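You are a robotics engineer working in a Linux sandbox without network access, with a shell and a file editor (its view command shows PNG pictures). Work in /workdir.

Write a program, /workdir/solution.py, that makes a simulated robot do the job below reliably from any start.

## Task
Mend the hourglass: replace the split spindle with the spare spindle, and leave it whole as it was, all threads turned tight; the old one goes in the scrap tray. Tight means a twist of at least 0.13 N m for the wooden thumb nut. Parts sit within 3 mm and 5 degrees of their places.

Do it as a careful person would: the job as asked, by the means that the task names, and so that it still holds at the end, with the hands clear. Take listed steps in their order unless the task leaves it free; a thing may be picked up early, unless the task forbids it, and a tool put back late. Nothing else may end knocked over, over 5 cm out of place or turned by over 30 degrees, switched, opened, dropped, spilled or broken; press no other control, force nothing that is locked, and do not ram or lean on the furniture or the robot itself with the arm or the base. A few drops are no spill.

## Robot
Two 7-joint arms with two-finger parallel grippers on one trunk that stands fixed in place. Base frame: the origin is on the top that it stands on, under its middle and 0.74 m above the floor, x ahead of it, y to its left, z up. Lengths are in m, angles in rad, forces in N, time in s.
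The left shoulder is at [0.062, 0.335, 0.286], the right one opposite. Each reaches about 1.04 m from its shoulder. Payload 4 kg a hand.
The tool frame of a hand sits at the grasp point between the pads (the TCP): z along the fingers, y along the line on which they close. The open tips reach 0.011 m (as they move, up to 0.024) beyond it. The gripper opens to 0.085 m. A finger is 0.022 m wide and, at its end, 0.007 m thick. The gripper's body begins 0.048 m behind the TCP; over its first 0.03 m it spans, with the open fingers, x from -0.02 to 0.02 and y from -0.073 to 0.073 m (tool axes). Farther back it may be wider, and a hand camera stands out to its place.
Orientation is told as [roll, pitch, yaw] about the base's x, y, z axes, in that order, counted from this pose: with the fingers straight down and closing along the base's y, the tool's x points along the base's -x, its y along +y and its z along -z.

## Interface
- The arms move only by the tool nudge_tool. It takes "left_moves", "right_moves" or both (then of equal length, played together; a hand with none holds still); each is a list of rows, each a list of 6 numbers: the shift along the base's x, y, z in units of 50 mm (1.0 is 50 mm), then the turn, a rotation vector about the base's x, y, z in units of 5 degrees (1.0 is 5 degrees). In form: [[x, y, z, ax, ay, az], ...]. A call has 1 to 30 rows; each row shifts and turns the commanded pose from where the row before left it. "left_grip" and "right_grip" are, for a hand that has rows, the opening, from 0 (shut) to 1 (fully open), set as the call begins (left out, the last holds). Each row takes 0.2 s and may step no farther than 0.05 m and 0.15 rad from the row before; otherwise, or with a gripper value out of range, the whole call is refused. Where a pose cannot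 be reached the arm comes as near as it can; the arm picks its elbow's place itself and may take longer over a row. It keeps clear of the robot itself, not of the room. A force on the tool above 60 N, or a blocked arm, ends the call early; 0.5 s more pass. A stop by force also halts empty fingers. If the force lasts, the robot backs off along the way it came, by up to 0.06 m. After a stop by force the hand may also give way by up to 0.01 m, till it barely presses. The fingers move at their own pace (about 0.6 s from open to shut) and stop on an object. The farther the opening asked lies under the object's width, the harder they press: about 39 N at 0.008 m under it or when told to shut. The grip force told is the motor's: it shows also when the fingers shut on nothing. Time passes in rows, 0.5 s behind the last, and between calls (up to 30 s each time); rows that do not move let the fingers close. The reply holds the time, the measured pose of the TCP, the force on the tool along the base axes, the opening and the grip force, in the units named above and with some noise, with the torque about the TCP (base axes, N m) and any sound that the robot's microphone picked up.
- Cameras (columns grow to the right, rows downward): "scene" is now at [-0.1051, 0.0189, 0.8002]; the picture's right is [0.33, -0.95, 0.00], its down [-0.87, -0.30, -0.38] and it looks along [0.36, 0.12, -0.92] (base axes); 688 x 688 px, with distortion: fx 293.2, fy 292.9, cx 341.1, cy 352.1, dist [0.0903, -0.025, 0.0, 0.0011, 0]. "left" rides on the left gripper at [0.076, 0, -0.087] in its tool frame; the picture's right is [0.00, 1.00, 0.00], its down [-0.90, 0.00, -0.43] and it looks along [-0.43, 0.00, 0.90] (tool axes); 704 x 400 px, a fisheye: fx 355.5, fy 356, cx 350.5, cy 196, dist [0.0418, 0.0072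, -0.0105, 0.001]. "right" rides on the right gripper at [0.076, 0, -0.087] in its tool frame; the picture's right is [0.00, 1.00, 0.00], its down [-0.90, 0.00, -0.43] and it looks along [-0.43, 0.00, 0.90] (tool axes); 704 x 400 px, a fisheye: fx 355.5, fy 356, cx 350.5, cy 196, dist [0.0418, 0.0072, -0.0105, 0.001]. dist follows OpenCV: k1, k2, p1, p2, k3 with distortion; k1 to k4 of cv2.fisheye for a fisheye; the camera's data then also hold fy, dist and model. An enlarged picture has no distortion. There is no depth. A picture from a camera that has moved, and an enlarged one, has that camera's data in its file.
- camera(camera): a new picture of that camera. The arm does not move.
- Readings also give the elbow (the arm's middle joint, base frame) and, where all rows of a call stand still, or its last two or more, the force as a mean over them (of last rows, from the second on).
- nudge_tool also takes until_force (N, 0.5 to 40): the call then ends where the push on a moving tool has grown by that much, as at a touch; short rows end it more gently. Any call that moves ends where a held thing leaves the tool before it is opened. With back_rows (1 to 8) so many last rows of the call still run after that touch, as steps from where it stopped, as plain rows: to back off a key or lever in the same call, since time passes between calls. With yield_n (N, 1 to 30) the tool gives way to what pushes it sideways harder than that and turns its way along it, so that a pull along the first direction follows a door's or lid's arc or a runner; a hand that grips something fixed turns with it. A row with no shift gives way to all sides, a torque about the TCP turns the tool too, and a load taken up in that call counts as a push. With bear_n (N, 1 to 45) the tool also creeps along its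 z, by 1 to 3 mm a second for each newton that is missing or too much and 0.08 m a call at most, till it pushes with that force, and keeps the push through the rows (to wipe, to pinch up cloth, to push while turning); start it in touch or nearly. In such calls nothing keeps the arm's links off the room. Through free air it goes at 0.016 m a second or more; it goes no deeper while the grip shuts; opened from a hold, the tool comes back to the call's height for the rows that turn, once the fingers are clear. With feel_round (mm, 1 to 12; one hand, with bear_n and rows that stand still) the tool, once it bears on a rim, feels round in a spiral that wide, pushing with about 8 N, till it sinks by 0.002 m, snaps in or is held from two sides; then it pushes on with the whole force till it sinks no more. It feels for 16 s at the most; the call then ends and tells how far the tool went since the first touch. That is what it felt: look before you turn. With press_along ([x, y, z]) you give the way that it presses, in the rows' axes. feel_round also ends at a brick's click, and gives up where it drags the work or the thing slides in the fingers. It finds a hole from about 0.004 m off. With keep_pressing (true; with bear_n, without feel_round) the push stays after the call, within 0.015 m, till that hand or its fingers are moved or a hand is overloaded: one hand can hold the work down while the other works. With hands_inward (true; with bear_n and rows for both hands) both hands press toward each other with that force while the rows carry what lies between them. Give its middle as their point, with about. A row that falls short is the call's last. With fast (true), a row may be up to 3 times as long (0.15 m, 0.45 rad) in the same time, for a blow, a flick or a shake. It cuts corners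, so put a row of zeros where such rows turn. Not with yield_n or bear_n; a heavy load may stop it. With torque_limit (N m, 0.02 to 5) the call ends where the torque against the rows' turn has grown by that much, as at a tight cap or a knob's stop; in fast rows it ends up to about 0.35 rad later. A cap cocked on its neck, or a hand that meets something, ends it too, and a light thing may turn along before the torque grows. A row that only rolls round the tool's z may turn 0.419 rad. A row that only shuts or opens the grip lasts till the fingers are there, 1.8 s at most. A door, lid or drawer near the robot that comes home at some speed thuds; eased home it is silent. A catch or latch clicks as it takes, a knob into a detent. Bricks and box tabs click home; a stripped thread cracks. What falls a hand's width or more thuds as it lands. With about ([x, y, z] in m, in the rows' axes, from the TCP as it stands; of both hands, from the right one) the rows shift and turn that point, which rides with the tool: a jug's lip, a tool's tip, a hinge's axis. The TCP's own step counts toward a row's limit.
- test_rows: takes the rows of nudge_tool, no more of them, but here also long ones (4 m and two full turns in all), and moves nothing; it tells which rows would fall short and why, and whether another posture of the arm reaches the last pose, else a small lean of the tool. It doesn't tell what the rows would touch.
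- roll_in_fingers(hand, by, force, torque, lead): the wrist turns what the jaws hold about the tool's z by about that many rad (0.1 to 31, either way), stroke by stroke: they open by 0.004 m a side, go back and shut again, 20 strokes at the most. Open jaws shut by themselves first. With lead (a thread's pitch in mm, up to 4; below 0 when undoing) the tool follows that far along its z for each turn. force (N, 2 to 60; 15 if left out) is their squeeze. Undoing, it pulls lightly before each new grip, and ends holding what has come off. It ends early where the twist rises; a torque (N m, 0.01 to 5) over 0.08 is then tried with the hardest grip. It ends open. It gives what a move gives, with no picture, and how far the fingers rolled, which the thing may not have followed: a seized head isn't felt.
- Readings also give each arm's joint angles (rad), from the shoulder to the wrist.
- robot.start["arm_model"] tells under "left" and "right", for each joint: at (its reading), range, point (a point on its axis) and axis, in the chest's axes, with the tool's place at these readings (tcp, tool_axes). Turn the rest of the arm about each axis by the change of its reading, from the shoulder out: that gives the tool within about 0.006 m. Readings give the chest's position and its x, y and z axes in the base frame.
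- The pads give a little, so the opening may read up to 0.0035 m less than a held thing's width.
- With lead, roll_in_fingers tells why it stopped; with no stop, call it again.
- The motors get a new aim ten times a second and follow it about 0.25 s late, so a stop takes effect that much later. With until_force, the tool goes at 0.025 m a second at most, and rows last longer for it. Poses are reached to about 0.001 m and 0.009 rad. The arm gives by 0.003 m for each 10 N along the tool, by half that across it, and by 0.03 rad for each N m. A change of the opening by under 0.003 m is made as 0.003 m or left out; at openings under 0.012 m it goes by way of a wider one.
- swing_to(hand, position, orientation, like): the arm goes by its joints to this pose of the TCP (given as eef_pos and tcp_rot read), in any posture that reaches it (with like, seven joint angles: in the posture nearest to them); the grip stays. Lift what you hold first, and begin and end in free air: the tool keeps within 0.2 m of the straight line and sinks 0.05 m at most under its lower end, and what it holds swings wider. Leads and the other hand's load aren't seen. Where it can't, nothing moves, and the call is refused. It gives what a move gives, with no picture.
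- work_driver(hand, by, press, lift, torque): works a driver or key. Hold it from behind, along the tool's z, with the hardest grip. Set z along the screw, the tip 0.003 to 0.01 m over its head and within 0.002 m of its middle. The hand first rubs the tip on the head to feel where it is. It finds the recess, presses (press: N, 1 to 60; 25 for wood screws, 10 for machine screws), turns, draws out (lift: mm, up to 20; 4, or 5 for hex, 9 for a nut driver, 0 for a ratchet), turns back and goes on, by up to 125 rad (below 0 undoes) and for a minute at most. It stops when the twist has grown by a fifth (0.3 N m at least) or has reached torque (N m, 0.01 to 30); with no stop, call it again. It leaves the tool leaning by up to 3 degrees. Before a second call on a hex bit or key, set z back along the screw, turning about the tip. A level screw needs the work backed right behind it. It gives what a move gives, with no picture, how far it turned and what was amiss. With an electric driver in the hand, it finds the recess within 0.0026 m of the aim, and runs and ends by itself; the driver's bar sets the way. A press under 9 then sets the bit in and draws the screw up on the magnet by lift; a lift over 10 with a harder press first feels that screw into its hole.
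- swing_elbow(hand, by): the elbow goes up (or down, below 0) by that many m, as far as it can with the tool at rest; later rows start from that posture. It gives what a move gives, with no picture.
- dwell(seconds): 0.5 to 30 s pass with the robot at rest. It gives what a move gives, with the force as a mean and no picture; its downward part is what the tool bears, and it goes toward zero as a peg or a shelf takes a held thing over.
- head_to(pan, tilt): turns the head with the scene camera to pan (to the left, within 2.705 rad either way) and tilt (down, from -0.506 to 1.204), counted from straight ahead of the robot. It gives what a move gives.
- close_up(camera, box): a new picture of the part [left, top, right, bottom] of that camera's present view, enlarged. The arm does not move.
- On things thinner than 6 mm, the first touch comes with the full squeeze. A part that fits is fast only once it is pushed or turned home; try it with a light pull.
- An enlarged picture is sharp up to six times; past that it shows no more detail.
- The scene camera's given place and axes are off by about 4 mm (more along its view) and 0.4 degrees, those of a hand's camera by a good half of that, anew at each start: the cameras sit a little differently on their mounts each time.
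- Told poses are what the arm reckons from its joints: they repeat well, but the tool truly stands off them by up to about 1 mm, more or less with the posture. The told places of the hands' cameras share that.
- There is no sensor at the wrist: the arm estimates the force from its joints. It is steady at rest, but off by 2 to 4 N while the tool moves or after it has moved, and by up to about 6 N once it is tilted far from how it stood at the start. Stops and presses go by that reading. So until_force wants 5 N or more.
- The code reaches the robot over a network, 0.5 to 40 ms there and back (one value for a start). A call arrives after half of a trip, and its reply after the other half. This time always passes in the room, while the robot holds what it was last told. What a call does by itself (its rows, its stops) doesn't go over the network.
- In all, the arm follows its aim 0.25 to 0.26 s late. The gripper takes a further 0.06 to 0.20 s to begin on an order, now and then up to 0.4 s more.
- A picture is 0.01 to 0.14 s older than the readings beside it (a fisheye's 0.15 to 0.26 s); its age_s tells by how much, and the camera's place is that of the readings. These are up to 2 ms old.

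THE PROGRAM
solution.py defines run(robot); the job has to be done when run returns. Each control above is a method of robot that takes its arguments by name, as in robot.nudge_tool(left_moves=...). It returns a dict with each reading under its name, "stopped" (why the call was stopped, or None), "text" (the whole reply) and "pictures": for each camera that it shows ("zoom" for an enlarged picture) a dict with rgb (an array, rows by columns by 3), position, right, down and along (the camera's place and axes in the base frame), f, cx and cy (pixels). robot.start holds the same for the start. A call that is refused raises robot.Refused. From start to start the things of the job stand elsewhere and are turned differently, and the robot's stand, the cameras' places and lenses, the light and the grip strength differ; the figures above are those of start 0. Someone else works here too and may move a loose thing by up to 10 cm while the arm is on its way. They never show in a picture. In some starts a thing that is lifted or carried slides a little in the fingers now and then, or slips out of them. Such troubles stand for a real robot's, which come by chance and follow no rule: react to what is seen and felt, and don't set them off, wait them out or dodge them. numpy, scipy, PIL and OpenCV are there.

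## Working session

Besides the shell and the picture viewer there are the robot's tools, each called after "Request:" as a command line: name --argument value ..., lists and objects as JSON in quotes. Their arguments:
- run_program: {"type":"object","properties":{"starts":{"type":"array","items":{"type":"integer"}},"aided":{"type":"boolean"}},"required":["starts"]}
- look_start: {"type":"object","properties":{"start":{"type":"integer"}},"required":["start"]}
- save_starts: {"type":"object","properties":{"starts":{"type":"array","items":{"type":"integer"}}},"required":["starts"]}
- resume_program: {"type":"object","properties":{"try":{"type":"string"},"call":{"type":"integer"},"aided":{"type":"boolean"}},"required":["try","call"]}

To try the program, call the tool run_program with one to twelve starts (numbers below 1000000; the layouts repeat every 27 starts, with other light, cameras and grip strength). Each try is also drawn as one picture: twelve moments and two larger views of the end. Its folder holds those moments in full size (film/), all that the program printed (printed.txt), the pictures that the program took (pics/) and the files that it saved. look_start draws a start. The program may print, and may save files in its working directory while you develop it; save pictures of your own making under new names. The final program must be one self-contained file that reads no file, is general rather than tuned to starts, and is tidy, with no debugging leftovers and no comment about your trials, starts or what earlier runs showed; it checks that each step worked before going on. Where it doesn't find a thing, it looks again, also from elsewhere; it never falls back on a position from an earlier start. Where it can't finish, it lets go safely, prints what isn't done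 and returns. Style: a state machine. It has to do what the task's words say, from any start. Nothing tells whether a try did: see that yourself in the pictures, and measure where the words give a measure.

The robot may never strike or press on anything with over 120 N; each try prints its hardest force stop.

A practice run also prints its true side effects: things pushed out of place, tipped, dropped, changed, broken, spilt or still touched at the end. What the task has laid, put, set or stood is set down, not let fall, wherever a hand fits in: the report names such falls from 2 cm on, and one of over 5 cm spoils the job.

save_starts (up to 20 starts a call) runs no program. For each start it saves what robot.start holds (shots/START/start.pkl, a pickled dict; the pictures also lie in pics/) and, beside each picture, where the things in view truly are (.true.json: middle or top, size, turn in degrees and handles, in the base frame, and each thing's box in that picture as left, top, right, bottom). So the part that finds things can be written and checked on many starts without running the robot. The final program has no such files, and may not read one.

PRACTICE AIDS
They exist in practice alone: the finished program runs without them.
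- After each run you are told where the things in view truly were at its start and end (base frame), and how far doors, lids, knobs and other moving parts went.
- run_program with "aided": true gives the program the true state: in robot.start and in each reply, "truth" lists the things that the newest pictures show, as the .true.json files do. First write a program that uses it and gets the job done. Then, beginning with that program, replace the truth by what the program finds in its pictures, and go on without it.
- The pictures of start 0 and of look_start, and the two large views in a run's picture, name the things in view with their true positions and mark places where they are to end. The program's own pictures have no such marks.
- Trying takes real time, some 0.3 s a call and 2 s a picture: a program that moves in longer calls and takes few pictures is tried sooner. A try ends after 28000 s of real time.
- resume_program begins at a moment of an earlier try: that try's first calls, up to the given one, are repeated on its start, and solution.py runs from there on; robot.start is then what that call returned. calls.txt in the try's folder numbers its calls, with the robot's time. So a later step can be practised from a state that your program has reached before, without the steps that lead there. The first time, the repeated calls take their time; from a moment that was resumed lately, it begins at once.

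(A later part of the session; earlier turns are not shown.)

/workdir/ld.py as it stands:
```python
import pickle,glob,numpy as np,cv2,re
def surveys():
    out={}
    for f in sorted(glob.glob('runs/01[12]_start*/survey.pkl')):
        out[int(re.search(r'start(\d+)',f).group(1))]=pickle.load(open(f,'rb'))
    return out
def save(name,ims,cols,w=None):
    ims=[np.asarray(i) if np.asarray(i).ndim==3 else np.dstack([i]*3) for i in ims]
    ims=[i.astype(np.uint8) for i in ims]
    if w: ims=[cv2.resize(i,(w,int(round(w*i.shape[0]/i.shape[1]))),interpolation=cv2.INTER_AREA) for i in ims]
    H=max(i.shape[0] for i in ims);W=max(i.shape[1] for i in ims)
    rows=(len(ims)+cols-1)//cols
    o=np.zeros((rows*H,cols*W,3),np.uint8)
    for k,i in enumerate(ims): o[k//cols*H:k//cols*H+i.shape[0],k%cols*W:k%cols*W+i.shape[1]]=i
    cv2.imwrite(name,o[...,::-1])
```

Request:
run_program --starts '[0,3,11,14,15,20,23,26]' --aided true

```text
start 0: the program ran to its end; ended at 95 s after 44 calls; force stops 0; side effects: hourglass split is still touched; picture: runs/014_start0/film.png
truly, at the start (base frame, m): hourglass base middle [0.222, 0.016, 0.086], turned 58.0 degrees; sand glass middle [0.222, 0.016, 0.087], turned 58.0 degrees; cherry spindle middle [0.224, 0.063, 0.087], turned 58.0 degrees; cherry spindle middle [0.18, -0.006, 0.087], turned 58.0 degrees; spare spindle middle [0.102, -0.14, 0.068], turned 90.0 degrees; hourglass top middle [0.222, 0.016, 0.162], turned 58.0 degrees; wooden thumb nut middle [0.224, 0.063, 0.173], turned 58.0 degrees; wooden thumb nut middle [0.18, -0.006, 0.173], turned 58.0 degrees; wooden thumb nut middle [0.262, -0.009, 0.173], turned 58.0 degrees; split spindle middle [0.262, -0.009, 0.087], turned 58.0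 degrees; scrap tray top [0.092, 0.21, 0.004], turned 180.0 degrees
truly, at the end (base frame, m): hourglass base middle [0.222, 0.016, 0.086], turned 58.0 degrees; sand glass middle [0.222, 0.016, 0.087], turned 58.0 degrees; cherry spindle middle [0.224, 0.063, 0.087], turned 58.0 degrees; cherry spindle middle [0.18, -0.006, 0.087], turned 58.0 degrees; spare spindle middle [0.102, -0.14, 0.068], turned 90.0 degrees; hourglass top middle [0.222, 0.016, 0.162], turned 58.0 degrees; wooden thumb nut middle [0.224, 0.063, 0.173], turned 58.0 degrees; wooden thumb nut middle [0.18, -0.006, 0.173], turned 58.0 degrees; wooden thumb nut middle [0.262, -0.009, 0.173], turned 58.0 degrees; split spindle middle [0.262, -0.009, 0.087], turned 58.0 degrees; scrap tray top [0.092, 0.21, 0.004], turned 180.0 degrees; scrap tray middle [0.092, 0.21, 0.015], turned 180.0 degrees; pale segment middle [0.207, -0.41, 0.011], turned 172.0 degrees; pale segment middle [0.137, -0.41, 0.011], turned 173.0 degrees
Could not take the nuts off: a nut is not where it should be
end t95 w94 n44

start 3: the program ran to its end; ended at 72 s after 36 calls; force stops 0; side effects: none; picture: runs/014_start3/film.png
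truly, at the start (base frame, m): hourglass base middle [0.177, -0.008, 0.086], turned -122.0 degrees; sand glass middle [0.177, -0.008, 0.087], turned -122.0 degrees; cherry spindle middle [0.175, -0.055, 0.087], turned -122.0 degrees; cherry spindle middle [0.218, 0.014, 0.087], turned -122.0 degrees; spare spindle middle [0.098, 0.14, 0.068], turned -90.0 degrees; hourglass top middle [0.177, -0.008, 0.162], turned -122.0 degrees; wooden thumb nut middle [0.175, -0.055, 0.173], turned -122.0 degrees; wooden thumb nut middle [0.218, 0.014, 0.173], turned -122.0 degrees; wooden thumb nut middle [0.137, 0.017, 0.173], turned -122.0 degrees; split spindle middle [0.137, 0.017, 0.087], turned -122.0 degrees; scrap tray top [0.108, -0.21, 0.004], turned 0.0 degrees; hourglass leaflet middle [0.397, -0.102, 0.133], turned -84.0 degrees
truly, at the end (base frame, m): hourglass base middle [0.177, -0.008, 0.086], turned -122.0 degrees; sand glass middle [0.177, -0.008, 0.087], turned -122.0 degrees; cherry spindle middle [0.175, -0.055, 0.087], turned -122.0 degrees; cherry spindle middle [0.218, 0.014, 0.087], turned -122.0 degrees; spare spindle middle [0.098, 0.14, 0.068], turned -90.0 degrees; hourglass top middle [0.177, -0.008, 0.162], turned -122.0 degrees; wooden thumb nut middle [0.175, -0.055, 0.173], turned -122.0 degrees; wooden thumb nut middle [0.218, 0.014, 0.173], turned -122.0 degrees; wooden thumb nut middle [0.137, 0.017, 0.173], turned -122.0 degrees; split spindle middle [0.137, 0.017, 0.087], turned -122.0 degrees; scrap tray top [0.108, -0.21, 0.004], turned 0.0 degrees
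Could not steady the hourglass: no hand can get at a spindle
end t72 w57 n36

start 11: the program ran to its end; ended at 727 s after 234 calls; force stops 0; side effects: hourglass spindle is still touched; picture: runs/014_start11/film.png
truly, at the start (base frame, m): hourglass base middle [0.185, 0.046, 0.086], turned 99.0 degrees; sand glass middle [0.185, 0.046, 0.087], turned 99.0 degrees; cherry spindle middle [0.155, 0.082, 0.087], turned 99.0 degrees; cherry spindle middle [0.168, 0.002, 0.087], turned 99.0 degrees; spare spindle middle [0.102, -0.14, 0.068], turned 90.0 degrees; hourglass top middle [0.185, 0.046, 0.162], turned 99.0 degrees; wooden thumb nut middle [0.155, 0.082, 0.173], turned 99.0 degrees; wooden thumb nut middle [0.168, 0.002, 0.173], turned 99.0 degrees; wooden thumb nut middle [0.231, 0.054, 0.173], turned 99.0 degrees; split spindle middle [0.231, 0.054, 0.087], turned 99.0 degrees; scrap tray top [0.092, 0.21, 0.004], turned 180.0 degrees
truly, at the end (base frame, m): hourglass base middle [0.187, 0.044, 0.086], turned 103.0 degrees; sand glass middle [0.187, 0.044, 0.087], turned 103.0 degrees; cherry spindle middle [0.155, 0.078, 0.087], turned 103.0 degrees; cherry spindle middle [0.173, -0.001, 0.087], turned 103.0 degrees; spare spindle middle [0.229, 0.054, 0.231], turned 85.0 degrees; hourglass top middle [-0.185, -0.258, 0.016], turned 109.0 degrees; wooden thumb nut middle [0.054, 0.102, 0.011], turned 178.0 degrees; wooden thumb nut middle [0.175, -0.103, 0.011], turned 99.0 degrees; wooden thumb nut middle [0.245, -0.077, 0.011], turned 24.0 degrees; split spindle middle [0.106, 0.204, 0.011], turned 90.0 degrees; scrap tray top [0.089, 0.21, 0.004], turned 180.0 degrees; scrap tray middle [0.089, 0.21, 0.015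], turned 180.0 degrees
Could not fit the spare spindle: the spare does not go on its rod
end t727 w1667 n234

start 14: the program ran to its end; ended at 420 s after 117 calls; force stops 0; side effects: hourglass spindle is still touched; picture: runs/014_start14/film.png
truly, at the start (base frame, m): hourglass base middle [0.15, -0.022, 0.086], turned -126.0 degrees; sand glass middle [0.15, -0.022, 0.087], turned -126.0 degrees; cherry spindle middle [0.144, -0.069, 0.087], turned -126.0 degrees; cherry spindle middle [0.193, -0.003, 0.087], turned -126.0 degrees; spare spindle middle [0.098, 0.14, 0.068], turned -90.0 degrees; hourglass top middle [0.15, -0.022, 0.162], turned -126.0 degrees; wooden thumb nut middle [0.144, -0.069, 0.173], turned -126.0 degrees; wooden thumb nut middle [0.193, -0.003, 0.173], turned -126.0 degrees; wooden thumb nut middle [0.112, 0.006, 0.173], turned -126.0 degrees; split spindle middle [0.112, 0.006, 0.087], turned -126.0 degrees; scrap tray top [0.108, -0.21, 0.004], turned 0.0 degrees; hourglass leaflet middle [0.411, -0.09, 0.133], turned -96.0 degrees; scrap tray middle [0.108, -0.21, 0.015], turned 0.0 degrees
truly, at the end (base frame, m): hourglass base middle [0.149, -0.023, 0.086], turned -125.0 degrees; sand glass middle [0.149, -0.023, 0.087], turned -125.0 degrees; cherry spindle middle [0.144, -0.069, 0.087], turned -125.0 degrees; cherry spindle middle [0.191, -0.003, 0.087], turned -129.0 degrees; spare spindle middle [0.098, 0.14, 0.068], turned -90.0 degrees; hourglass top middle [0.149, -0.023, 0.163], turned -125.0 degrees; wooden thumb nut middle [0.144, -0.069, 0.173], turned -125.0 degrees; wooden thumb nut middle [0.246, -0.15, 0.011], turned 42.0 degrees; wooden thumb nut middle [0.006, 0.102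, 0.011], turned -81.0 degrees; split spindle middle [0.11, 0.004, 0.087], turned -125.0 degrees; scrap tray top [0.108, -0.21, 0.004], turned 0.0 degrees; hourglass leaflet middle [0.411, -0.09, 0.133], turned -96.0 degrees; scrap tray middle [0.108, -0.21, 0.015], turned 0.0 degrees; pale segment middle [0.063, 0.41, 0.011], turned -7.0 degrees
Could not take the nuts off: a nut is not where it should be
end t420 w1055 n117

start 15: the program ran to its end; ended at 257 s after 81 calls; force stops 0; side effects: hourglass spindle is still touched; picture: runs/014_start15/film.png
truly, at the start (base frame, m): hourglass base middle [0.18, -0.008, 0.086], turned -89.0 degrees; cherry spindle middle [0.204, -0.049, 0.087], turned -89.0 degrees; cherry spindle middle [0.203, 0.033, 0.087], turned -89.0 degrees; spare spindle middle [0.048, 0.19, 0.068], turned -90.0 degrees; hourglass top middle [0.18, -0.008, 0.162], turned -89.0 degrees; wooden thumb nut middle [0.204, -0.049, 0.173], turned -89.0 degrees; wooden thumb nut middle [0.203, 0.033, 0.173], turned -89.0 degrees; wooden thumb nut middle [0.133, -0.009, 0.173], turned -89.0 degrees; split spindle middle [0.133, -0.009, 0.087], turned -89.0 degrees; scrap tray top [0.058, -0.16, 0.004], turned 0.0 degrees; hourglass leaflet middle [0.395, -0.18, 0.133], turned -94.0 degrees
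truly, at the end (base frame, m): hourglass base middle [0.181, -0.008, 0.086], turned -89.0 degrees; cherry spindle middle [0.204, 0.033, 0.087], turned -91.0 degrees; spare spindle middle [0.048, 0.19, 0.068], turned -90.0 degrees; hourglass top middle [0.181, -0.008, 0.162], turned -89.0 degrees; wooden thumb nut middle [0.205, -0.049, 0.173], turned -89.0 degrees; wooden thumb nut middle [0.09, 0.103, 0.011], turned -52.0 degrees; wooden thumb nut middle [0.134, -0.009, 0.173], turned -89.0 degrees; split spindle middle [0.134, -0.009, 0.087], turned -89.0 degrees; scrap tray top [0.058, -0.16, 0.004], turned 0.0 degrees; scrap tray middle [0.058, -0.16, 0.015], turned 0.0 degrees; hourglass leaflet middle [0.395, -0.18, 0.133], turned -94.0 degrees
Could not take the nuts off: a nut is not where it should be
end t257 w623 n81

start 20: the program ran to its end; ended at 1310 s after 449 calls; force stops 0; side effects: none; picture: runs/014_start20/film.png
truly, at the start (base frame, m): hourglass base middle [0.163, 0.134, 0.086], turned -83.0 degrees; sand glass middle [0.163, 0.134, 0.087], turned -83.0 degrees; cherry spindle middle [0.192, 0.096, 0.087], turned -83.0 degrees; cherry spindle middle [0.181, 0.177, 0.087], turned -83.0 degrees; spare spindle middle [0.048, 0.19, 0.068], turned -90.0 degrees; hourglass top middle [0.163, 0.134, 0.162], turned -83.0 degrees; wooden thumb nut middle [0.192, 0.096, 0.173], turned -83.0 degrees; wooden thumb nut middle [0.181, 0.177, 0.173], turned -83.0 degrees; wooden thumb nut middle [0.117, 0.128, 0.173], turned -83.0 degrees; split spindle middle [0.117, 0.128, 0.087], turned -83.0 degrees; scrap tray top [0.058, -0.16, 0.004], turned 0.0 degrees; hourglass leaflet middle [0.411, -0.112, 0.133], turned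 -85.0 degrees; bowl foot middle [0.153, 0.525, 0.02], turned -90.0 degrees
truly, at the end (base frame, m): hourglass base middle [0.163, 0.129, 0.086], turned -78.0 degrees; sand glass middle [0.163, 0.129, 0.087], turned -77.0 degrees; cherry spindle middle [0.195, 0.094, 0.087], turned -80.0 degrees; cherry spindle middle [0.178, 0.174, 0.087], turned -66.0 degrees; spare spindle middle [0.117, 0.119, 0.087], turned -100.0 degrees; hourglass top middle [0.163, 0.129, 0.162], turned -78.0 degrees; wooden thumb nut middle [0.117, 0.119, 0.174], turned 106.0 degrees; wooden thumb nut middle [0.177, 0.174, 0.174], turned -94.0 degrees; wooden thumb nut middle [0.195, 0.094, 0.173], turned 111.0 degrees; split spindle middle [0.068, -0.16, 0.011], turned -90.0 degrees; scrap tray top [0.055, -0.16, 0.004], turned 0.0 degrees
end t1310 w3247 n449

start 23: the program ran to its end; ended at 850 s after 290 calls; force stops 0; side effects: hourglass spindle is still touched; picture: runs/014_start23/film.png
truly, at the start (base frame, m): hourglass base middle [0.082, -0.147, 0.086], turned 67.0 degrees; sand glass middle [0.082, -0.147, 0.087], turned 67.0 degrees; cherry spindle middle [0.076, -0.1, 0.087], turned 67.0 degrees; cherry spindle middle [0.045, -0.175, 0.087], turned 67.0 degrees; spare spindle middle [0.152, -0.24, 0.068], turned 90.0 degrees; hourglass top middle [0.082, -0.147, 0.162], turned 67.0 degrees; wooden thumb nut middle [0.076, -0.1, 0.173], turned 67.0 degrees; wooden thumb nut middle [0.045, -0.175, 0.173], turned 67.0 degrees; wooden thumb nut middle [0.125, -0.165, 0.173], turned 67.0 degrees; split spindle middle [0.125, -0.165, 0.087], turned 67.0 degrees; scrap tray top [0.185, 0.033, 0.004], turned 153.0 degrees; pale segment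 middle [0.257, -0.51, 0.011], turned 172.0 degrees; red segment middle [0.257, -0.58, 0.011], turned 175.0 degrees
truly, at the end (base frame, m): hourglass base middle [0.083, -0.148, 0.086], turned 70.0 degrees; sand glass middle [0.083, -0.148, 0.087], turned 70.0 degrees; cherry spindle middle [0.075, -0.101, 0.087], turned 70.0 degrees; cherry spindle middle [0.047, -0.178, 0.087], turned 69.0 degrees; spare spindle middle [0.127, -0.164, 0.087], turned 75.0 degrees; hourglass top middle [0.083, -0.148, 0.163], turned 70.0 degrees; wooden thumb nut middle [0.018, 0.162, 0.011], turned 150.0 degrees; wooden thumb nut middle [0.307, -0.258, 0.011], turned 45.0 degrees; wooden thumb nut middle [0.03, 0.102, 0.011], turned 121.0 degrees; split spindle middle [0.191, 0.021, 0.011], turned 63.0 degrees; scrap tray top [0.182, 0.035, 0.004], turned 153.0 degrees; scrap tray middle [0.182, 0.035, 0.015], turned 153.0 degrees; pale segment middle [0.257, -0.51, 0.011], turned 172.0 degrees; pale segment middle [0.187, -0.51, 0.011], turned 173.0 degrees; hourglass leaflet middle [-0.187, -0.04, 0.133], turned 97.0 degrees; red segment middle [0.257, -0.58, 0.011], turned 175.0 degrees
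Could not put the nuts back and tighten them: the right hand does not reach its place
end t850 w1891 n290

start 26: the program ran to its end; ended at 253 s after 71 calls; force stops 0; side effects: hourglass split is still touched; hourglass nut is still touched; picture: runs/014_start26/film.png
truly, at the start (base frame, m): hourglass base middle [0.15, -0.106, 0.086], turned 101.0 degrees; sand glass middle [0.15, -0.106, 0.087], turned 101.0 degrees; cherry spindle middle [0.119, -0.07, 0.087], turned 101.0 degrees; cherry spindle middle [0.135, -0.15, 0.087], turned 101.0 degrees; spare spindle middle [0.052, -0.19, 0.068], turned 90.0 degrees; hourglass top middle [0.15, -0.106, 0.162], turned 101.0 degrees; wooden thumb nut middle [0.119, -0.07, 0.173], turned 101.0 degrees; wooden thumb nut middle [0.135, -0.15, 0.173], turned 101.0 degrees; wooden thumb nut middle [0.196, -0.097, 0.173], turned 101.0 degrees; split spindle middle [0.196, -0.097, 0.087], turned 101.0 degrees; scrap tray top [0.042, 0.16, 0.004], turned 180.0 degrees; pale segment middle [0.157, -0.46, 0.011], turned 172.0 degrees; red segment middle [0.157, -0.53, 0.011], turned 175.0 degrees
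truly, at the end (base frame, m): hourglass base middle [0.151, -0.107, 0.086], turned 102.0 degrees; cherry spindle middle [0.12, -0.072, 0.087], turned 102.0 degrees; spare spindle middle [0.052, -0.19, 0.068], turned 90.0 degrees; hourglass top middle [0.151, -0.107, 0.162], turned 102.0 degrees; wooden thumb nut middle [0.12, -0.072, 0.173], turned 102.0 degrees; wooden thumb nut middle [0.136, -0.152, 0.173], turned 102.0 degrees; wooden thumb nut middle [0.174, 0.03, 0.013], turned 170.0 degrees; split spindle middle [0.197, -0.097, 0.087], turned 101.0 degrees; scrap tray top [0.042, 0.16, 0.004], turned 180.0 degrees; scrap tray middle [0.042, 0.16, 0.015], turned 180.0 degrees; pale segment middle [0.157, -0.46, 0.011], turned 172.0 degrees; pale segment middle [0.087, -0.46, 0.011], turned 173.0 degrees; hourglass leaflet middle [-0.196, 0.168, 0.133], turned 93.0 degrees; red segment middle [0.157, -0.53, 0.011], turned 175.0 degrees
Could not take the nuts off: the table is not felt under a part
end t253 w587 n71
```

```bash
cd /workdir; awk '/== lift_top/,/== steady/' runs/014_start20/log.txt | grep -v "close  " | sed 's/ nudge / /; s/J3 -\?0\.[0-2] //; s/  */ /g; s/, /,/g' | cut -c1-210 | sed -n 1,125p
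```

```text
== lift_top 154
155 t585 swing r n0 [163.1,134.4,349.7] r[0.2,-0.2,-102.6] F[2.3,-3.1,-1.2] Tz-0.07 g35.9/0 | 
156 t587 r n6 [163.3,134.1,224.9] r[0.1,0.0,-102.6] F[0.9,-0.9,0.3] Tz0.08 g85.3/0 | 
157 t588 r n1 [163.2,134.1,224.9] r[0.1,0.0,-102.6] F[1.0,-1.0,0.3] Tz0.1 g85.3/0 | 
 > see_bare_top [162.3,135.4,1343.9]
159 t589 r n2 [163.3,134.1,225.0] r[0.1,0.0,-102.6] F[1.2,-1.0,0.2] Tz0.1 g44.5/0 | 
160 t591 r n5 [162.6,135.6,193.8] r[0.2,0.0,-102.6] F[1.7,-1.6,-0.1] Tz0.2 g44.5/0 | 
161 t592 r n2 [162.8,135.4,191.6] r[0.2,0.0,-102.5] F[3.5,-2.0,0.8] Tz0.15 g44.5/0 | 
162 t592 r n2 [161.8,135.2,190.8] r[0.2,0.0,-102.5] F[4.4,-0.6,0.6] Tz0.12 g44.5/1 | base1(171,132,86 y-73 t0) sand glass1(171,132,87 y-73 t0) cherry1(206,100,88 y-73 t0) cherry2(182,178,87 y-71 t0) top1(170,13
163 t593 r n2 [162.0,135.3,189.7] r[0.2,0.0,-102.5] F[3.9,-1.9,0.8] Tz0.05 g44.5/0 | base1(171,131,86 y-73 t0) sand glass1(171,131,87 y-73 t0) cherry1(206,100,87 y-73 t0) top1(171,132,163 y-73 t0)
164 t594 r n2 [162.2,135.1,188.7] r[0.2,0.0,-102.6] F[3.1,-1.8,1.2] Tz0.02 g44.5/0 | cherry1(206,99,87 y-73 t0) cherry2(182,177,87 y-71 t0)
 > line_up miss [-0.13 -0.26] tip [0 0 0] aim off [ 0.2 -0.1 0.2]
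165 t596 r n2 [162.7,135.4,188.9] r[0.2,0.0,-102.5] F[2.5,-1.6,1.3] Tz0.03 g26.0/28 | base1(168,135,87 y-73 t3) sand glass1(168,135,88 y-73 t3) cherry1(202,103,92 y-73 t3) cherry2(178,181,87 y-71 t3) top1(164,1
166 t597 r n1 [162.7,135.4,188.9] r[0.2,0.0,-102.5] F[2.6,-1.4,1.2] Tz0.03 g26.0/29 | 
 > see_held_top None
168 t600 r n16 [162.4,135.7,218.8] r[0.2,0.0,-102.5] F[1.4,-0.9,-3.6] Tz-0.05 g26.0/29 until_force=10 | base1(171,131,86 y-73 t0) sand glass1(171,131,87 y-73 t0) cherry1(205,99,87 y-74 t0) cherry2(181,177,87 y-
169 t601 r n1 [162.4,135.6,218.6] r[0.2,0.0,-102.5] F[1.5,-0.7,-3.7] Tz-0.04 g26.0/29 | 
 > see_held_top None
171 t606 r n20 [234.6,-102.0,49.1] r[0.0,-0.3,-98.9] F[0.0,0.5,-2.2] Tz0.07 g26.0/28 | top1(235,-100,24 y-69 t3)
172 t608 r n13 [234.8,-102.0,43.6] r[-0.2,-0.2,-98.9] F[1.2,-1.5,1.2] Tz-0.04 g26.0/28 until_force=5 STOP stopped in row 8 (right hand): the force on the tool changed by as much as was asked; the commanded pose
173 t609 r n2 [234.8,-101.9,43.6] r[-0.2,-0.2,-98.9] F[1.3,-1.3,0.8] Tz-0.03 g43.9/0 | top1(235,-100,16 y-69 t0)
174 t612 r n12 [234.1,-101.7,350.1] r[-0.1,0.0,-98.8] F[0.4,-0.5,-2.4] Tz-0.05 g43.9/0 | 
175 t614 swing r n0 [163.2,134.4,349.8] r[0.2,-0.1,-102.3] F[1.0,-0.3,-1.2] Tz-0.12 g43.9/0 | 
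176 t616 r n6 [163.2,134.4,225.2] r[0.2,-0.1,-102.8] F[1.5,1.1,-0.9] Tz-0.05 g84.8/0 | 
177 t617 r n1 [163.1,134.4,225.2] r[0.2,-0.1,-102.8] F[1.5,1.2,-1.2] Tz-0.06 g84.8/0 | 
 > see_rods [171.1,131.1,1347.0]
 > see_split 1
== scrap 178
179 t620 r n6 [163.1,134.1,350.6] r[0.2,-0.1,-102.8] F[-0.5,-0.7,-1.0] Tz-0.06 g84.8/0 | 
180 t626 swing r n0 [330.0,-400.0,450.3] r[0.1,0.2,-91.2] F[2.5,0.3,-0.3] Tz0.04 g84.8/0 | 
181 t636 swing l n0 [125.9,117.5,349.4] r[0.0,0.2,-177.2] F[0.7,-0.3,-0.9] Tz0.3 g27.6/0 | 
182 t637 l n6 [126.4,117.5,210.0] r[0.0,0.2,-177.2] F[2.0,1.0,0.5] Tz0.09 g27.6/0 | 
183 t638 l n1 [126.4,117.5,210.2] r[0.0,0.2,-177.2] F[2.0,0.9,0.5] Tz0.09 g27.6/0 | 
 > see_rods [172.7,131.6,1352.5]
185 t640 l n6 [127.1,117.4,161.2] r[0.0,0.2,-177.2] F[0.6,-1.0,0.4] Tz0.23 g27.6/0 | 
186 t641 l n2 [128.2,117.6,159.0] r[0.0,0.2,-177.2] F[0.3,-0.3,0.7] Tz0.27 g27.6/0 | 
187 t642 l n2 [128.2,117.2,158.0] r[0.0,0.2,-177.2] F[1.1,-1.7,0.6] Tz0.2 g27.6/0 | 
188 t643 l n2 [128.2,117.2,156.0] r[0.0,0.2,-177.2] F[1.6,0.0,0.9] Tz0.23 g27.6/0 | 
 > line_up miss [ 0.3 -0.25] tip [0 0 0] aim off [0.1 0.1 0. ]
189 t644 l n2 [128.2,117.2,156.0] r[0.0,0.2,-177.2] F[1.4,0.0,0.9] Tz0.23 g14.8/15 | 
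190 t651 l n30 [128.1,117.2,306.5] r[0.1,0.2,-177.2] F[0.3,0.8,-1.7] Tz0.02 g14.8/16 until_force=10 | base1(170,131,86 y-73 t0) sand glass1(170,131,87 y-73 t0) cherry1(204,99,87 y-74 t0) cherry2(180,176,87 y-68
191 t652 l n4 [128.2,117.5,321.4] r[0.1,0.2,-177.2] F[1.4,-0.3,0.3] Tz0.06 g14.8/15 until_force=10 | split1(126,117,253 y-73 t1)
192 t653 l n1 [128.2,117.5,321.1] r[0.0,0.2,-177.2] F[1.3,-0.3,0.2] Tz0.05 g14.8/16 | split1(126,117,252 y-73 t1)
 > see_held_spindle None
194 t658 l n24 [85.7,-163.1,120.5] r[0.2,-40.2,179.9] F[3.9,0.0,0.6] Tz0.34 g14.8/17 J3 -0.3 | split1(39,-163,70 y-85 t41)
195 t660 l n5 [86.4,-162.6,108.4] r[0.1,-40.2,179.9] F[0.9,-0.8,1.2] Tz0.37 g14.8/17 J3 -0.3 | split1(40,-163,58 y-85 t41)
196 t661 l n3 [93.4,-162.7,101.6] r[0.2,-35.3,179.9] F[2.4,-1.5,1.3] Tz0.05 g14.3/17 J3 -0.3 | split1(46,-163,52 y-89 t45) scrap tray1(57,-160,4 y0 tNone) scrap tray2(57,-160,15 y0 t0)
197 t662 l n3 [100.6,-162.9,93.6] r[0.2,-29.9,179.9] F[2.6,-0.6,0.2] Tz0.02 g14.3/17 J3 -0.3 | split1(51,-163,47 y-90 t52) scrap tray1(56,-160,4 y0 tNone) scrap tray2(56,-160,15 y0 t0)
198 t663 l n3 [105.6,-163.1,85.2] r[0.3,-25.1,179.9] F[2.0,-1.8,2.1] Tz0.06 g14.3/16 | split1(54,-163,42 y-90 t58)
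199 t664 l n3 [110.4,-163.1,75.1] r[0.2,-20.1,180.0] F[2.3,0.2,0.8] Tz0.24 g14.3/16 | split1(58,-163,36 y-90 t65)
200 t665 l n3 [113.7,-163.2,65.0] r[-0.2,-14.9,-179.8] F[2.1,-0.3,1.1] Tz0.21 g14.3/17 | split1(61,-163,30 y-90 t71)
201 t666 l n3 [115.7,-162.0,54.0] r[-0.1,-9.9,-179.9] F[1.3,-1.0,1.0] Tz0.3 g14.3/17 | split1(64,-162,24 y-90 t78)
202 t668 l n3 [116.4,-163.5,43.6] r[0.0,-5.3,-180.0] F[-0.1,-0.4,1.7] Tz0.24 g14.3/17 | split1(65,-164,18 y-90 t84) scrap tray1(55,-160,4 y0 tNone) scrap tray2(55,-160,15 y0 t0)
203 t669 l n3 [116.9,-163.0,31.8] r[0.0,-0.2,179.8] F[1.3,-0.3,2.7] Tz0.19 g14.3/17 | split1(68,-163,12 y-90 t90)
204 t670 l n2 [117.1,-162.8,31.7] r[0.0,-0.1,179.8] F[0.9,0.2,1.5] Tz0.16 g27.6/0 | split1(68,-160,11 y-90 t90)
205 t671 l n6 [117.2,-162.7,161.1] r[0.0,-0.1,179.8] F[2.0,-0.9,0.5] Tz0.04 g27.6/0 | 
206 t672 l n1 [117.1,-162.8,160.9] r[0.0,-0.1,179.8] F[1.9,-0.7,0.6] Tz0.03 g27.6/0 | 
== fit_spare 207
208 t676 l n8 [116.8,-163.0,351.1] r[0.1,-0.1,179.8] F[0.2,0.8,0.8] Tz0.03 g27.6/0 | 
209 t686 swing l n0 [330.2,400.6,449.8] r[-0.2,0.2,91.1] F[1.7,-0.3,-0.6] Tz0.14 g27.6/0 | 
210 t695 swing r n0 [128.2,118.2,350.3] r[0.1,0.0,-162.7] F[3.0,-2.6,-2.4] Tz-0.08 g84.8/0 | 
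211 t696 r n6 [127.7,117.3,209.8] r[0.0,0.0,-162.7] F[0.3,-0.8,1.9] Tz-0.19 g32.5/0 | 
212 t697 r n1 [127.7,117.4,210.2] r[0.0,0.0,-162.7] F[0.5,-1.0,1.6] Tz-0.19 g32.5/0 | 
 > see_rods [170.1,131.1,1347.0]
214 t699 r n6 [128.3,117.5,350.8] r[-0.1,0.0,-162.6] F[0.0,0.1,-1.6] Tz0.03 g32.5/0 | 
215 t700 swing r n0 [49.5,192.4,350.2] r[0.0,-0.1,-157.9] F[2.2,-1.0,-0.4] Tz-0.02 g32.5/0 | 
216 t702 r n7 [49.7,191.8,172.8] r[0.0,-0.1,-157.9] F[1.6,1.2,-1.5] Tz0.08 g32.5/0 | red segment1(-57,530,11 y-5 t0)
217 t703 r n1 [49.7,191.9,173.1] r[0.0,-0.1,-157.9] F[1.6,1.0,-1.4] Tz0.09 g32.5/0 | 
spare fit [ 0.1 -0.1] [0.35416667]
 > see_spare [48.1,189.9]
219 t705 r n6 [48.6,190.2,125.0] r[0.0,-0.1,-157.9] F[1.7,-0.3,-0.5] Tz0.12 g32.5/0 | 
220 t706 r n2 [48.3,190.1,122.7] r[0.1,-0.1,-157.9] F[1.3,0.5,0.0] Tz-0.04 g32.5/0 | 
221 t707 r n2 [47.5,190.2,121.7] r[0.0,-0.1,-157.9] F[0.3,-0.4,-1.8] Tz0.07 g32.5/0 | 
222 t708 r n2 [48.4,190.2,121.7] r[0.0,-0.1,-157.9] F[0.7,0.0,-1.4] Tz0.17 g32.5/0 | 
223 t709 r n2 [48.5,189.5,120.4] r[0.0,-0.1,-157.9] F[1.6,0.6,-1.0] Tz0.1 g32.5/0 | 
 > line_up miss [ 0.43 -0.41] tip [0 0 0] aim off [0.5 0.2 0.4]
224 t710 r n2 [48.4,189.5,120.5] r[0.0,-0.1,-157.6] F[1.4,-0.6,-0.7] Tz0.03 g14.8/29 | 
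225 t712 r n10 [48.0,189.7,145.4] r[0.0,-0.1,-157.6] F[1.1,-1.6,-0.4] Tz0.03 g14.8/28 until_force=15 | spare1(48,190,93 y-90 t0)
226 t715 r n12 [128.3,117.1,320.4] r[-0.2,-0.1,-162.5] F[-0.4,0.7,-2.4] Tz-0.03 g14.8/29 | spare1(128,117,268 y-95 t1)
227 t716 r n1 [128.2,117.3,320.3] r[-0.2,-0.1,-162.5] F[-0.4,0.4,-2.3] Tz-0.03 g14.8/29 | spare1(128,118,268 y-95 t1)
 > see_held_spindle None
229 t717 r n4 [125.7,117.2,293.1] r[-0.1,-0.1,-162.5] F[2.5,-0.6,2.7] Tz-0.13 g14.8/29 | spare1(125,118,241 y-95 t0)
230 t718 r n2 [125.5,117.4,290.8] r[-0.2,-0.1,-162.5] F[1.4,-1.8,0.3] Tz-0.09 g14.8/29 | spare1(125,118,238 y-95 t0)
231 t719 r n2 [125.5,117.3,289.8] r[-0.2,-0.1,-162.5] F[1.3,-1.0,-1.3] Tz0.05 g14.8/28 | spare1(125,118,237 y-95 t0)
232 t720 r n2 [125.4,116.7,288.3] r[-0.2,-0.1,-162.5] F[1.2,-1.9,0.3] Tz0.15 g14.8/29 | spare1(125,117,236 y-95 t0)
 > line_up miss [-0.08 -0.2 ] tip [ 1.000e-01 -0.000e+00 1.125e+02] aim off [0.4 0.1 0.8]
233 t721 r n1 [125.4,116.8,288.0] r[-0.2,-0.1,-162.5] F[1.3,-1.8,-0.1] Tz0.15 g14.8/28 | 
 > see_held_spindle None
235 t725 r n16 [125.5,116.7,272.0] r[-0.2,-0.1,-162.5] F[1.4,-0.2,0.2] Tz-0.07 g14.8/29 until_force=5 | cherry2(180,176,87 y-69 t0) spare1(125,117,220 y-95 t0)
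236 t731 r n30 [125.2,116.8,151.7] r[-0.2,-0.1,-162.5] F[0.2,-2.6,0.2] Tz-0.12 g14.8/29 until_force=10 | spare1(125,117,99 y-95 t0)
237 t732 r n2 [125.1,117.1,144.1] r[-0.2,-0.1,-162.5] F[1.0,-0.2,0.6] Tz-0.06 g14.8/28 until_force=10 | spare1(125,117,92 y-95 t0)
238 t734 r n12 [124.8,116.9,139.3] r[-0.2,-0.1,-162.5] F[1.9,0.1,-0.2] Tz0.06 g14.8/29 until_force=5 STOP stopped in row 9 (right hand): the force on the tool changed by as much as was asked; the commanded pose
239 t736 r n2 [124.8,116.9,139.3] r[-0.2,-0.1,-162.5] F[1.8,0.1,-0.6] Tz0.08 g28.1/0 | spare1(124,117,87 y-95 t0)
240 t737 r n6 [125.0,116.5,210.4] r[-0.2,-0.1,-162.5] F[1.3,-1.4,-2.4] Tz-0.16 g28.1/0 | 
241 t738 r n1 [125.0,116.4,209.9] r[-0.2,-0.1,-162.5] F[1.0,-1.3,-2.6] Tz-0.14 g28.1/0 | 
 > see_rods [170.1,131.1,1347.0]
== fit_top 242
243 t740 r n6 [125.0,116.4,350.5] r[-0.2,-0.1,-162.5] F[1.3,-0.6,-2.4] Tz-0.23 g28.1/0 | 
244 t744 swing r n0 [163.1,134.2,349.9] r[0.2,-0.1,-102.7] F[0.1,-2.7,-0.5] Tz-0.32 g28.1/0 | 
245 t745 r n6 [163.3,133.6,224.8] r[0.1,0.1,-102.7] F[1.1,-2.2,-1.3] Tz-0.15 g85.3/0 | 
246 t746 r n1 [163.3,133.7,225.2] r[0.0,0.2,-102.7] F[1.3,-2.3,-1.4] Tz-0.15 g85.3/0 | 
 > see_rods [170.1,131.1,1347.0]
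248 t748 r n6 [163.2,133.8,350.8] r[0.0,0.2,-102.6] F[1.4,-1.5,0.2] Tz-0.09 g85.3/0 | 
249 t750 swing r n0 [234.1,-102.6,350.0] r[-0.1,0.1,-98.9] F[2.3,1.2,-0.9] Tz-0.09 g85.3/0 | 
250 t753 r n11 [233.9,-101.7,78.0] r[-0.1,0.0,-98.9] F[1.0,-1.5,-0.3] Tz-0.15 g85.3/0 | 
251 t754 r n1 [234.0,-101.6,78.3] r[0.0,0.0,-98.9] F[0.8,-1.4,-0.3] Tz-0.15 g85.3/0 | 
 > see_bare_top [234.9,-99.3,1410.2]
253 t755 r n2 [234.0,-101.5,78.3] r[0.0,0.0,-98.9] F[0.9,-1.5,-0.4] Tz-0.15 g44.5/0 | 
254 t756 r n5 [234.5,-99.7,46.9] r[0.0,0.0,-98.9] F[2.7,-2.3,-0.4] Tz0.0 g44.5/0 | 
255 t757 r n2 [235.4,-98.6,44.7] r[0.0,0.0,-98.9] F[1.6,-0.6,0.3] Tz-0.02 g44.5/0 | 
256 t758 r n2 [234.5,-99.7,43.7] r[0.0,0.0,-98.9] F[0.7,-2.4,1.5] Tz-0.23 g44.5/0 | 
257 t759 r n2 [235.3,-99.6,42.6] r[0.0,0.0,-98.9] F[1.1,-2.2,1.8] Tz-0.08 g44.5/0 | 
258 t760 r n2 [234.4,-98.9,41.5] r[0.0,0.0,-98.9] F[3.0,-2.1,0.8] Tz0.0 g44.5/0 | 
 > line_up miss [-0.5 0.38] tip [0 0 0] aim off [-0.4 0.5 0. ]
259 t762 r n2 [234.4,-98.9,41.5] r[0.0,0.0,-98.9] F[0.0,-2.9,-1.4] Tz-0.01 g26.0/29 | top1(234,-100,16 y-70 t0)
260 t765 r n17 [170.0,131.6,234.7] r[-0.2,0.1,-102.6] F[1.6,-1.7,-3.4] Tz-0.17 g26.0/29 | top1(170,131,209 y-73 t0)
261 t766 r n1 [170.2,131.3,234.8] r[-0.2,0.1,-102.6] F[1.7,-1.6,-3.4] Tz-0.16 g26.0/29 | top1(170,130,209 y-73 t0)
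 > see_held_top None
263 t767 r n3 [170.0,131.1,221.1] r[-0.2,0.1,-102.6] F[2.6,-2.7,-0.6] Tz0.11 g26.0/28 | top1(170,131,195 y-73 t0)
264 t768 r n2 [170.2,131.3,218.9] r[-0.2,0.1,-102.6] F[1.4,-1.3,-1.9] Tz0.14 g26.0/29 | top1(170,131,193 y-73 t0)
265 t769 r n2 [170.2,131.4,218.5] r[-0.2,0.1,-102.6] F[1.8,-1.5,-2.2] Tz0.14 g26.0/29 | top1(170,131,192 y-73 t0)
266 t770 r n2 [170.1,131.7,216.2] r[-0.2,0.1,-102.6] F[1.7,-0.9,-2.2] Tz-0.02 g26.0/29 | top1(170,131,190 y-73 t0)
 > line_up miss [-0.19 0.42] tip [-0.3 0. 26.5] aim off [-0.4 0.6 -0.3]
267 t771 r n1 [170.1,131.7,216.3] r[-0.2,0.1,-102.6] F[1.7,-0.9,-2.3] Tz-0.02 g26.0/28 | 
 > see_held_top None
```

```bash
cd /workdir; cat > lg.sh <<'E'
#!/bin/bash
# lg.sh run_dir first last [width]
awk -v a=$2 -v b=$3 '{ if ($1 ~ /^[0-9]+$/) n=$1; if (n>=a && n<=b) print }' runs/$1/log.txt | grep -v " close  " | sed -E 's/ nudge / /; s/J3 -?0\.[0-3] //; s/  +/ /g; s/, /,/g; s/sand glass1\([^)]*\) ?//; s/STOP stopped in row ([0-9]+) \([a-z ]+\): the (force|torque)[^|]*/STOP\1 \2 /; s/ t[0-9]+ / /; s/scrap tray1\([^)]*\) ?//; s/until_force/uf/; s/torque_limit/tl/; s/ \| $//; s/r\[-?0\.[0-3],-?0\.[0-3],/r[/' | cut -c1-${4:-200}
E
chmod +x lg.sh; ./lg.sh 014_start20 161 165 330; grep -n "^162 " runs/014_start20/log.txt | cut -c120-600; echo; echo S11; ./lg.sh 014_start11 222 234; echo S23; ./lg.sh 014_start23 286 290; echo S26; ./lg.sh 014_start26 67 71
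```

```text
161 r n2 [162.8,135.4,191.6] r[-102.5] F[3.5,-2.0,0.8] Tz0.15 g44.5/0
162 r n2 [161.8,135.2,190.8] r[-102.5] F[4.4,-0.6,0.6] Tz0.12 g44.5/1 | base1(171,132,86 y-73 t0) cherry1(206,100,88 y-73 t0) cherry2(182,178,87 y-71 t0) top1(170,132,163 y-73 t0) split1(126,118,87 y-73 t0)
163 r n2 [162.0,135.3,189.7] r[-102.5] F[3.9,-1.9,0.8] Tz0.05 g44.5/0 | base1(171,131,86 y-73 t0) cherry1(206,100,87 y-73 t0) top1(171,132,163 y-73 t0)
164 r n2 [162.2,135.1,188.7] r[-102.6] F[3.1,-1.8,1.2] Tz0.02 g44.5/0 | cherry1(206,99,87 y-73 t0) cherry2(182,177,87 y-71 t0)
 > line_up miss [-0.13 -0.26] tip [0 0 0] aim off [ 0.2 -0.1 0.2]
165 r n2 [162.7,135.4,188.9] r[-102.5] F[2.5,-1.6,1.3] Tz0.03 g26.0/28 | base1(168,135,87 y-73 t3) cherry1(202,103,92 y-73 t3) cherry2(178,181,87 y-71 t3) top1(164,138,164 y-73 t3) split1(123,121,87 y-73 t3)
1,132,86 y-73 t0) sand glass1(171,132,87 y-73 t0) cherry1(206,100,88 y-73 t0) cherry2(182,178,87 y-71 t0) top1(170,132,163 y-73 t0) split1(126,118,87 y-73 t0)

S11
222 l n2 [104.2,-139.3,120.0] r[-161.6] F[0.0,1.6,-1.8] Tz0.11 g15.3/34
223 l n10 [104.3,-138.8,145.4] r[-161.6] F[2.0,0.1,-0.6] Tz-0.15 g15.3/34 uf=15 | spare1(102,-139,94 y90 t0)
224 l n16 [231.5,53.9,320.6] r[-167.0] F[0.3,-0.3,0.7] Tz0.03 g15.3/34 | spare1(229,54,269 y85 t0)
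225 l n1 [231.4,53.6,320.4] r[-167.1] F[0.4,-0.3,0.7] Tz0.02 g15.3/34 | spare1(229,53,269 y85 t0)
 > see_held_spindle None
227 l n4 [230.7,55.7,292.7] r[-167.1] F[-0.4,0.6,0.2] Tz0.07 g15.3/34 | spare1(228,55,241 y85 t0)
228 l n2 [230.3,54.8,290.7] r[-167.1] F[0.0,0.3,0.5] Tz-0.02 g15.3/33 | spare1(228,54,239 y85 t0)
229 l n2 [230.5,55.7,289.9] r[-167.0] F[0.0,0.3,1.0] Tz0.05 g15.3/34 | spare1(228,55,238 y85 t0)
230 l n2 [231.0,55.4,288.3] r[-167.1] F[-0.3,0.0,0.2] Tz0.11 g15.3/33 | spare1(229,55,237 y85 t0)
231 l n2 [231.0,55.3,287.1] r[-167.0] F[-0.6,0.2,0.7] Tz-0.06 g15.3/34 | spare1(229,55,236 y85 t0)
 > line_up miss [0.21 0.07] tip [ -0.2 -0. 112. ] aim off [ 0.1 -0.3 0.1]
232 l n1 [231.0,55.3,287.2] r[-167.1] F[-0.6,0.2,0.6] Tz-0.05 g15.3/34
 > see_held_spindle None
234 l n16 [231.5,54.8,282.4] r[-167.1] F[-1.0,-0.4,1.6] Tz0.28 g15.3/34 uf=5 STOP9 force | spare1(229,54,231 y85 t0)
S23
286 r n6 [73.7,-102.3,350.2] r[58.4] F[2.4,-0.8,-1.0] Tz-0.01 g36.5/0
287 swing r n0 [306.5,-259.3,349.4] r[-163.6] F[1.5,-1.0,-1.2] Tz0.26 g36.5/0
288 r n11 [305.8,-259.1,157.8] r[-163.6] F[0.4,-2.8,-1.2] Tz0.1 g36.5/0 | pale segment1(257,-510,11 y172 t0) pale segment2(187,-510,11 y173 t0)
289 r n5 [305.7,-259.1,158.1] r[-163.6] F[0.4,-2.6,-1.1] Tz0.1 g36.5/0
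290 r n5 [305.7,-259.1,158.1] r[-163.6] F[0.5,-2.5,-1.1] Tz0.1 g36.5/0
S26
67 r n2 [196.6,-97.9,229.8] r[31.6] F[2.8,0.2,0.8] Tz0.02 g21.2/17 J3 -0.5 | nut3(197,-98,218 y-51 t0)
68 r n30 [174.3,28.7,172.0] r[-107.5] F[1.8,-2.6,-0.3] Tz0.09 g21.2/18 J3 -0.5 | nut3(175,28,161 y170 t0)
69 r n6 [174.6,28.9,28.2] r[-107.5] F[2.5,-1.8,2.5] Tz-0.07 g21.2/18 | nut3(175,29,17 y170 t0)
70 r n2 [174.3,30.2,34.4] r[-107.5] F[4.1,-1.0,0.8] Tz-0.14 g21.2/18 | nut3(174,30,24 y170 t0)
71 r n13 [173.5,30.3,23.4] r[-107.5] F[1.5,-0.9,4.9] Tz0.16 g21.2/18 uf=5 | nut3(174,30,13 y170 t0)
```

```bash
cd /workdir; cat > sh.py <<'E'
import pickle,glob,re,numpy as np,cv2
from ld import save
def shots(tag=None,runs='014*'):
    out=[]
    for f in sorted(glob.glob(f'runs/{runs}/shot*.pkl')):
        s=pickle.load(open(f,'rb'))
        if tag is None or s['tag'] in tag.split(','):
            s['pic']['rgb']=cv2.imdecode(s['pic']['png'],1); s['run']=f.split('/')[1]; s['id']=s['run'].replace('_start','/')+':%d'%s['n']; out.append(s)
    return out
def label(im,t):
    im=np.ascontiguousarray(im).copy(); k=im.shape[1]/500; cv2.putText(im,t,(4,int(22*k)),0,.7*k,(0,0,255),max(1,int(2*k))); return im
def T(s,name): return [t for t in s['truth'] if t['name']==name]
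E
python3 - <<'E'
from sh import *
import collections
S=shots(); print(collections.Counter(s['tag'] for s in S)); print(S[-1]['pic']['rgb'].shape)
last={}
for s in S: last[s['run']]=s
ims=[label(last[k]['pic']['rgb'],last[k]['id']) for k in ('014_start0','014_start14','014_start15','014_start11')]
ims+=[label(s['pic']['rgb'],s['id']) for s in S if s['run']=='014_start20' and s['tag'] in('see_bare_top','see_rods','see_held_top','see_spare')][:8]
save('pics/a.png',ims,4,400)
E
```

```text
Counter({'calibrate_camera': 64, 'see_nut': 37, 'see_rods': 13, 'see_held_spindle': 12, 'see_held_top': 10, 'survey': 8, 'see_bare_top': 7, 'see_rod_end': 4, 'see_spare': 3})
(704, 704, 3)
```

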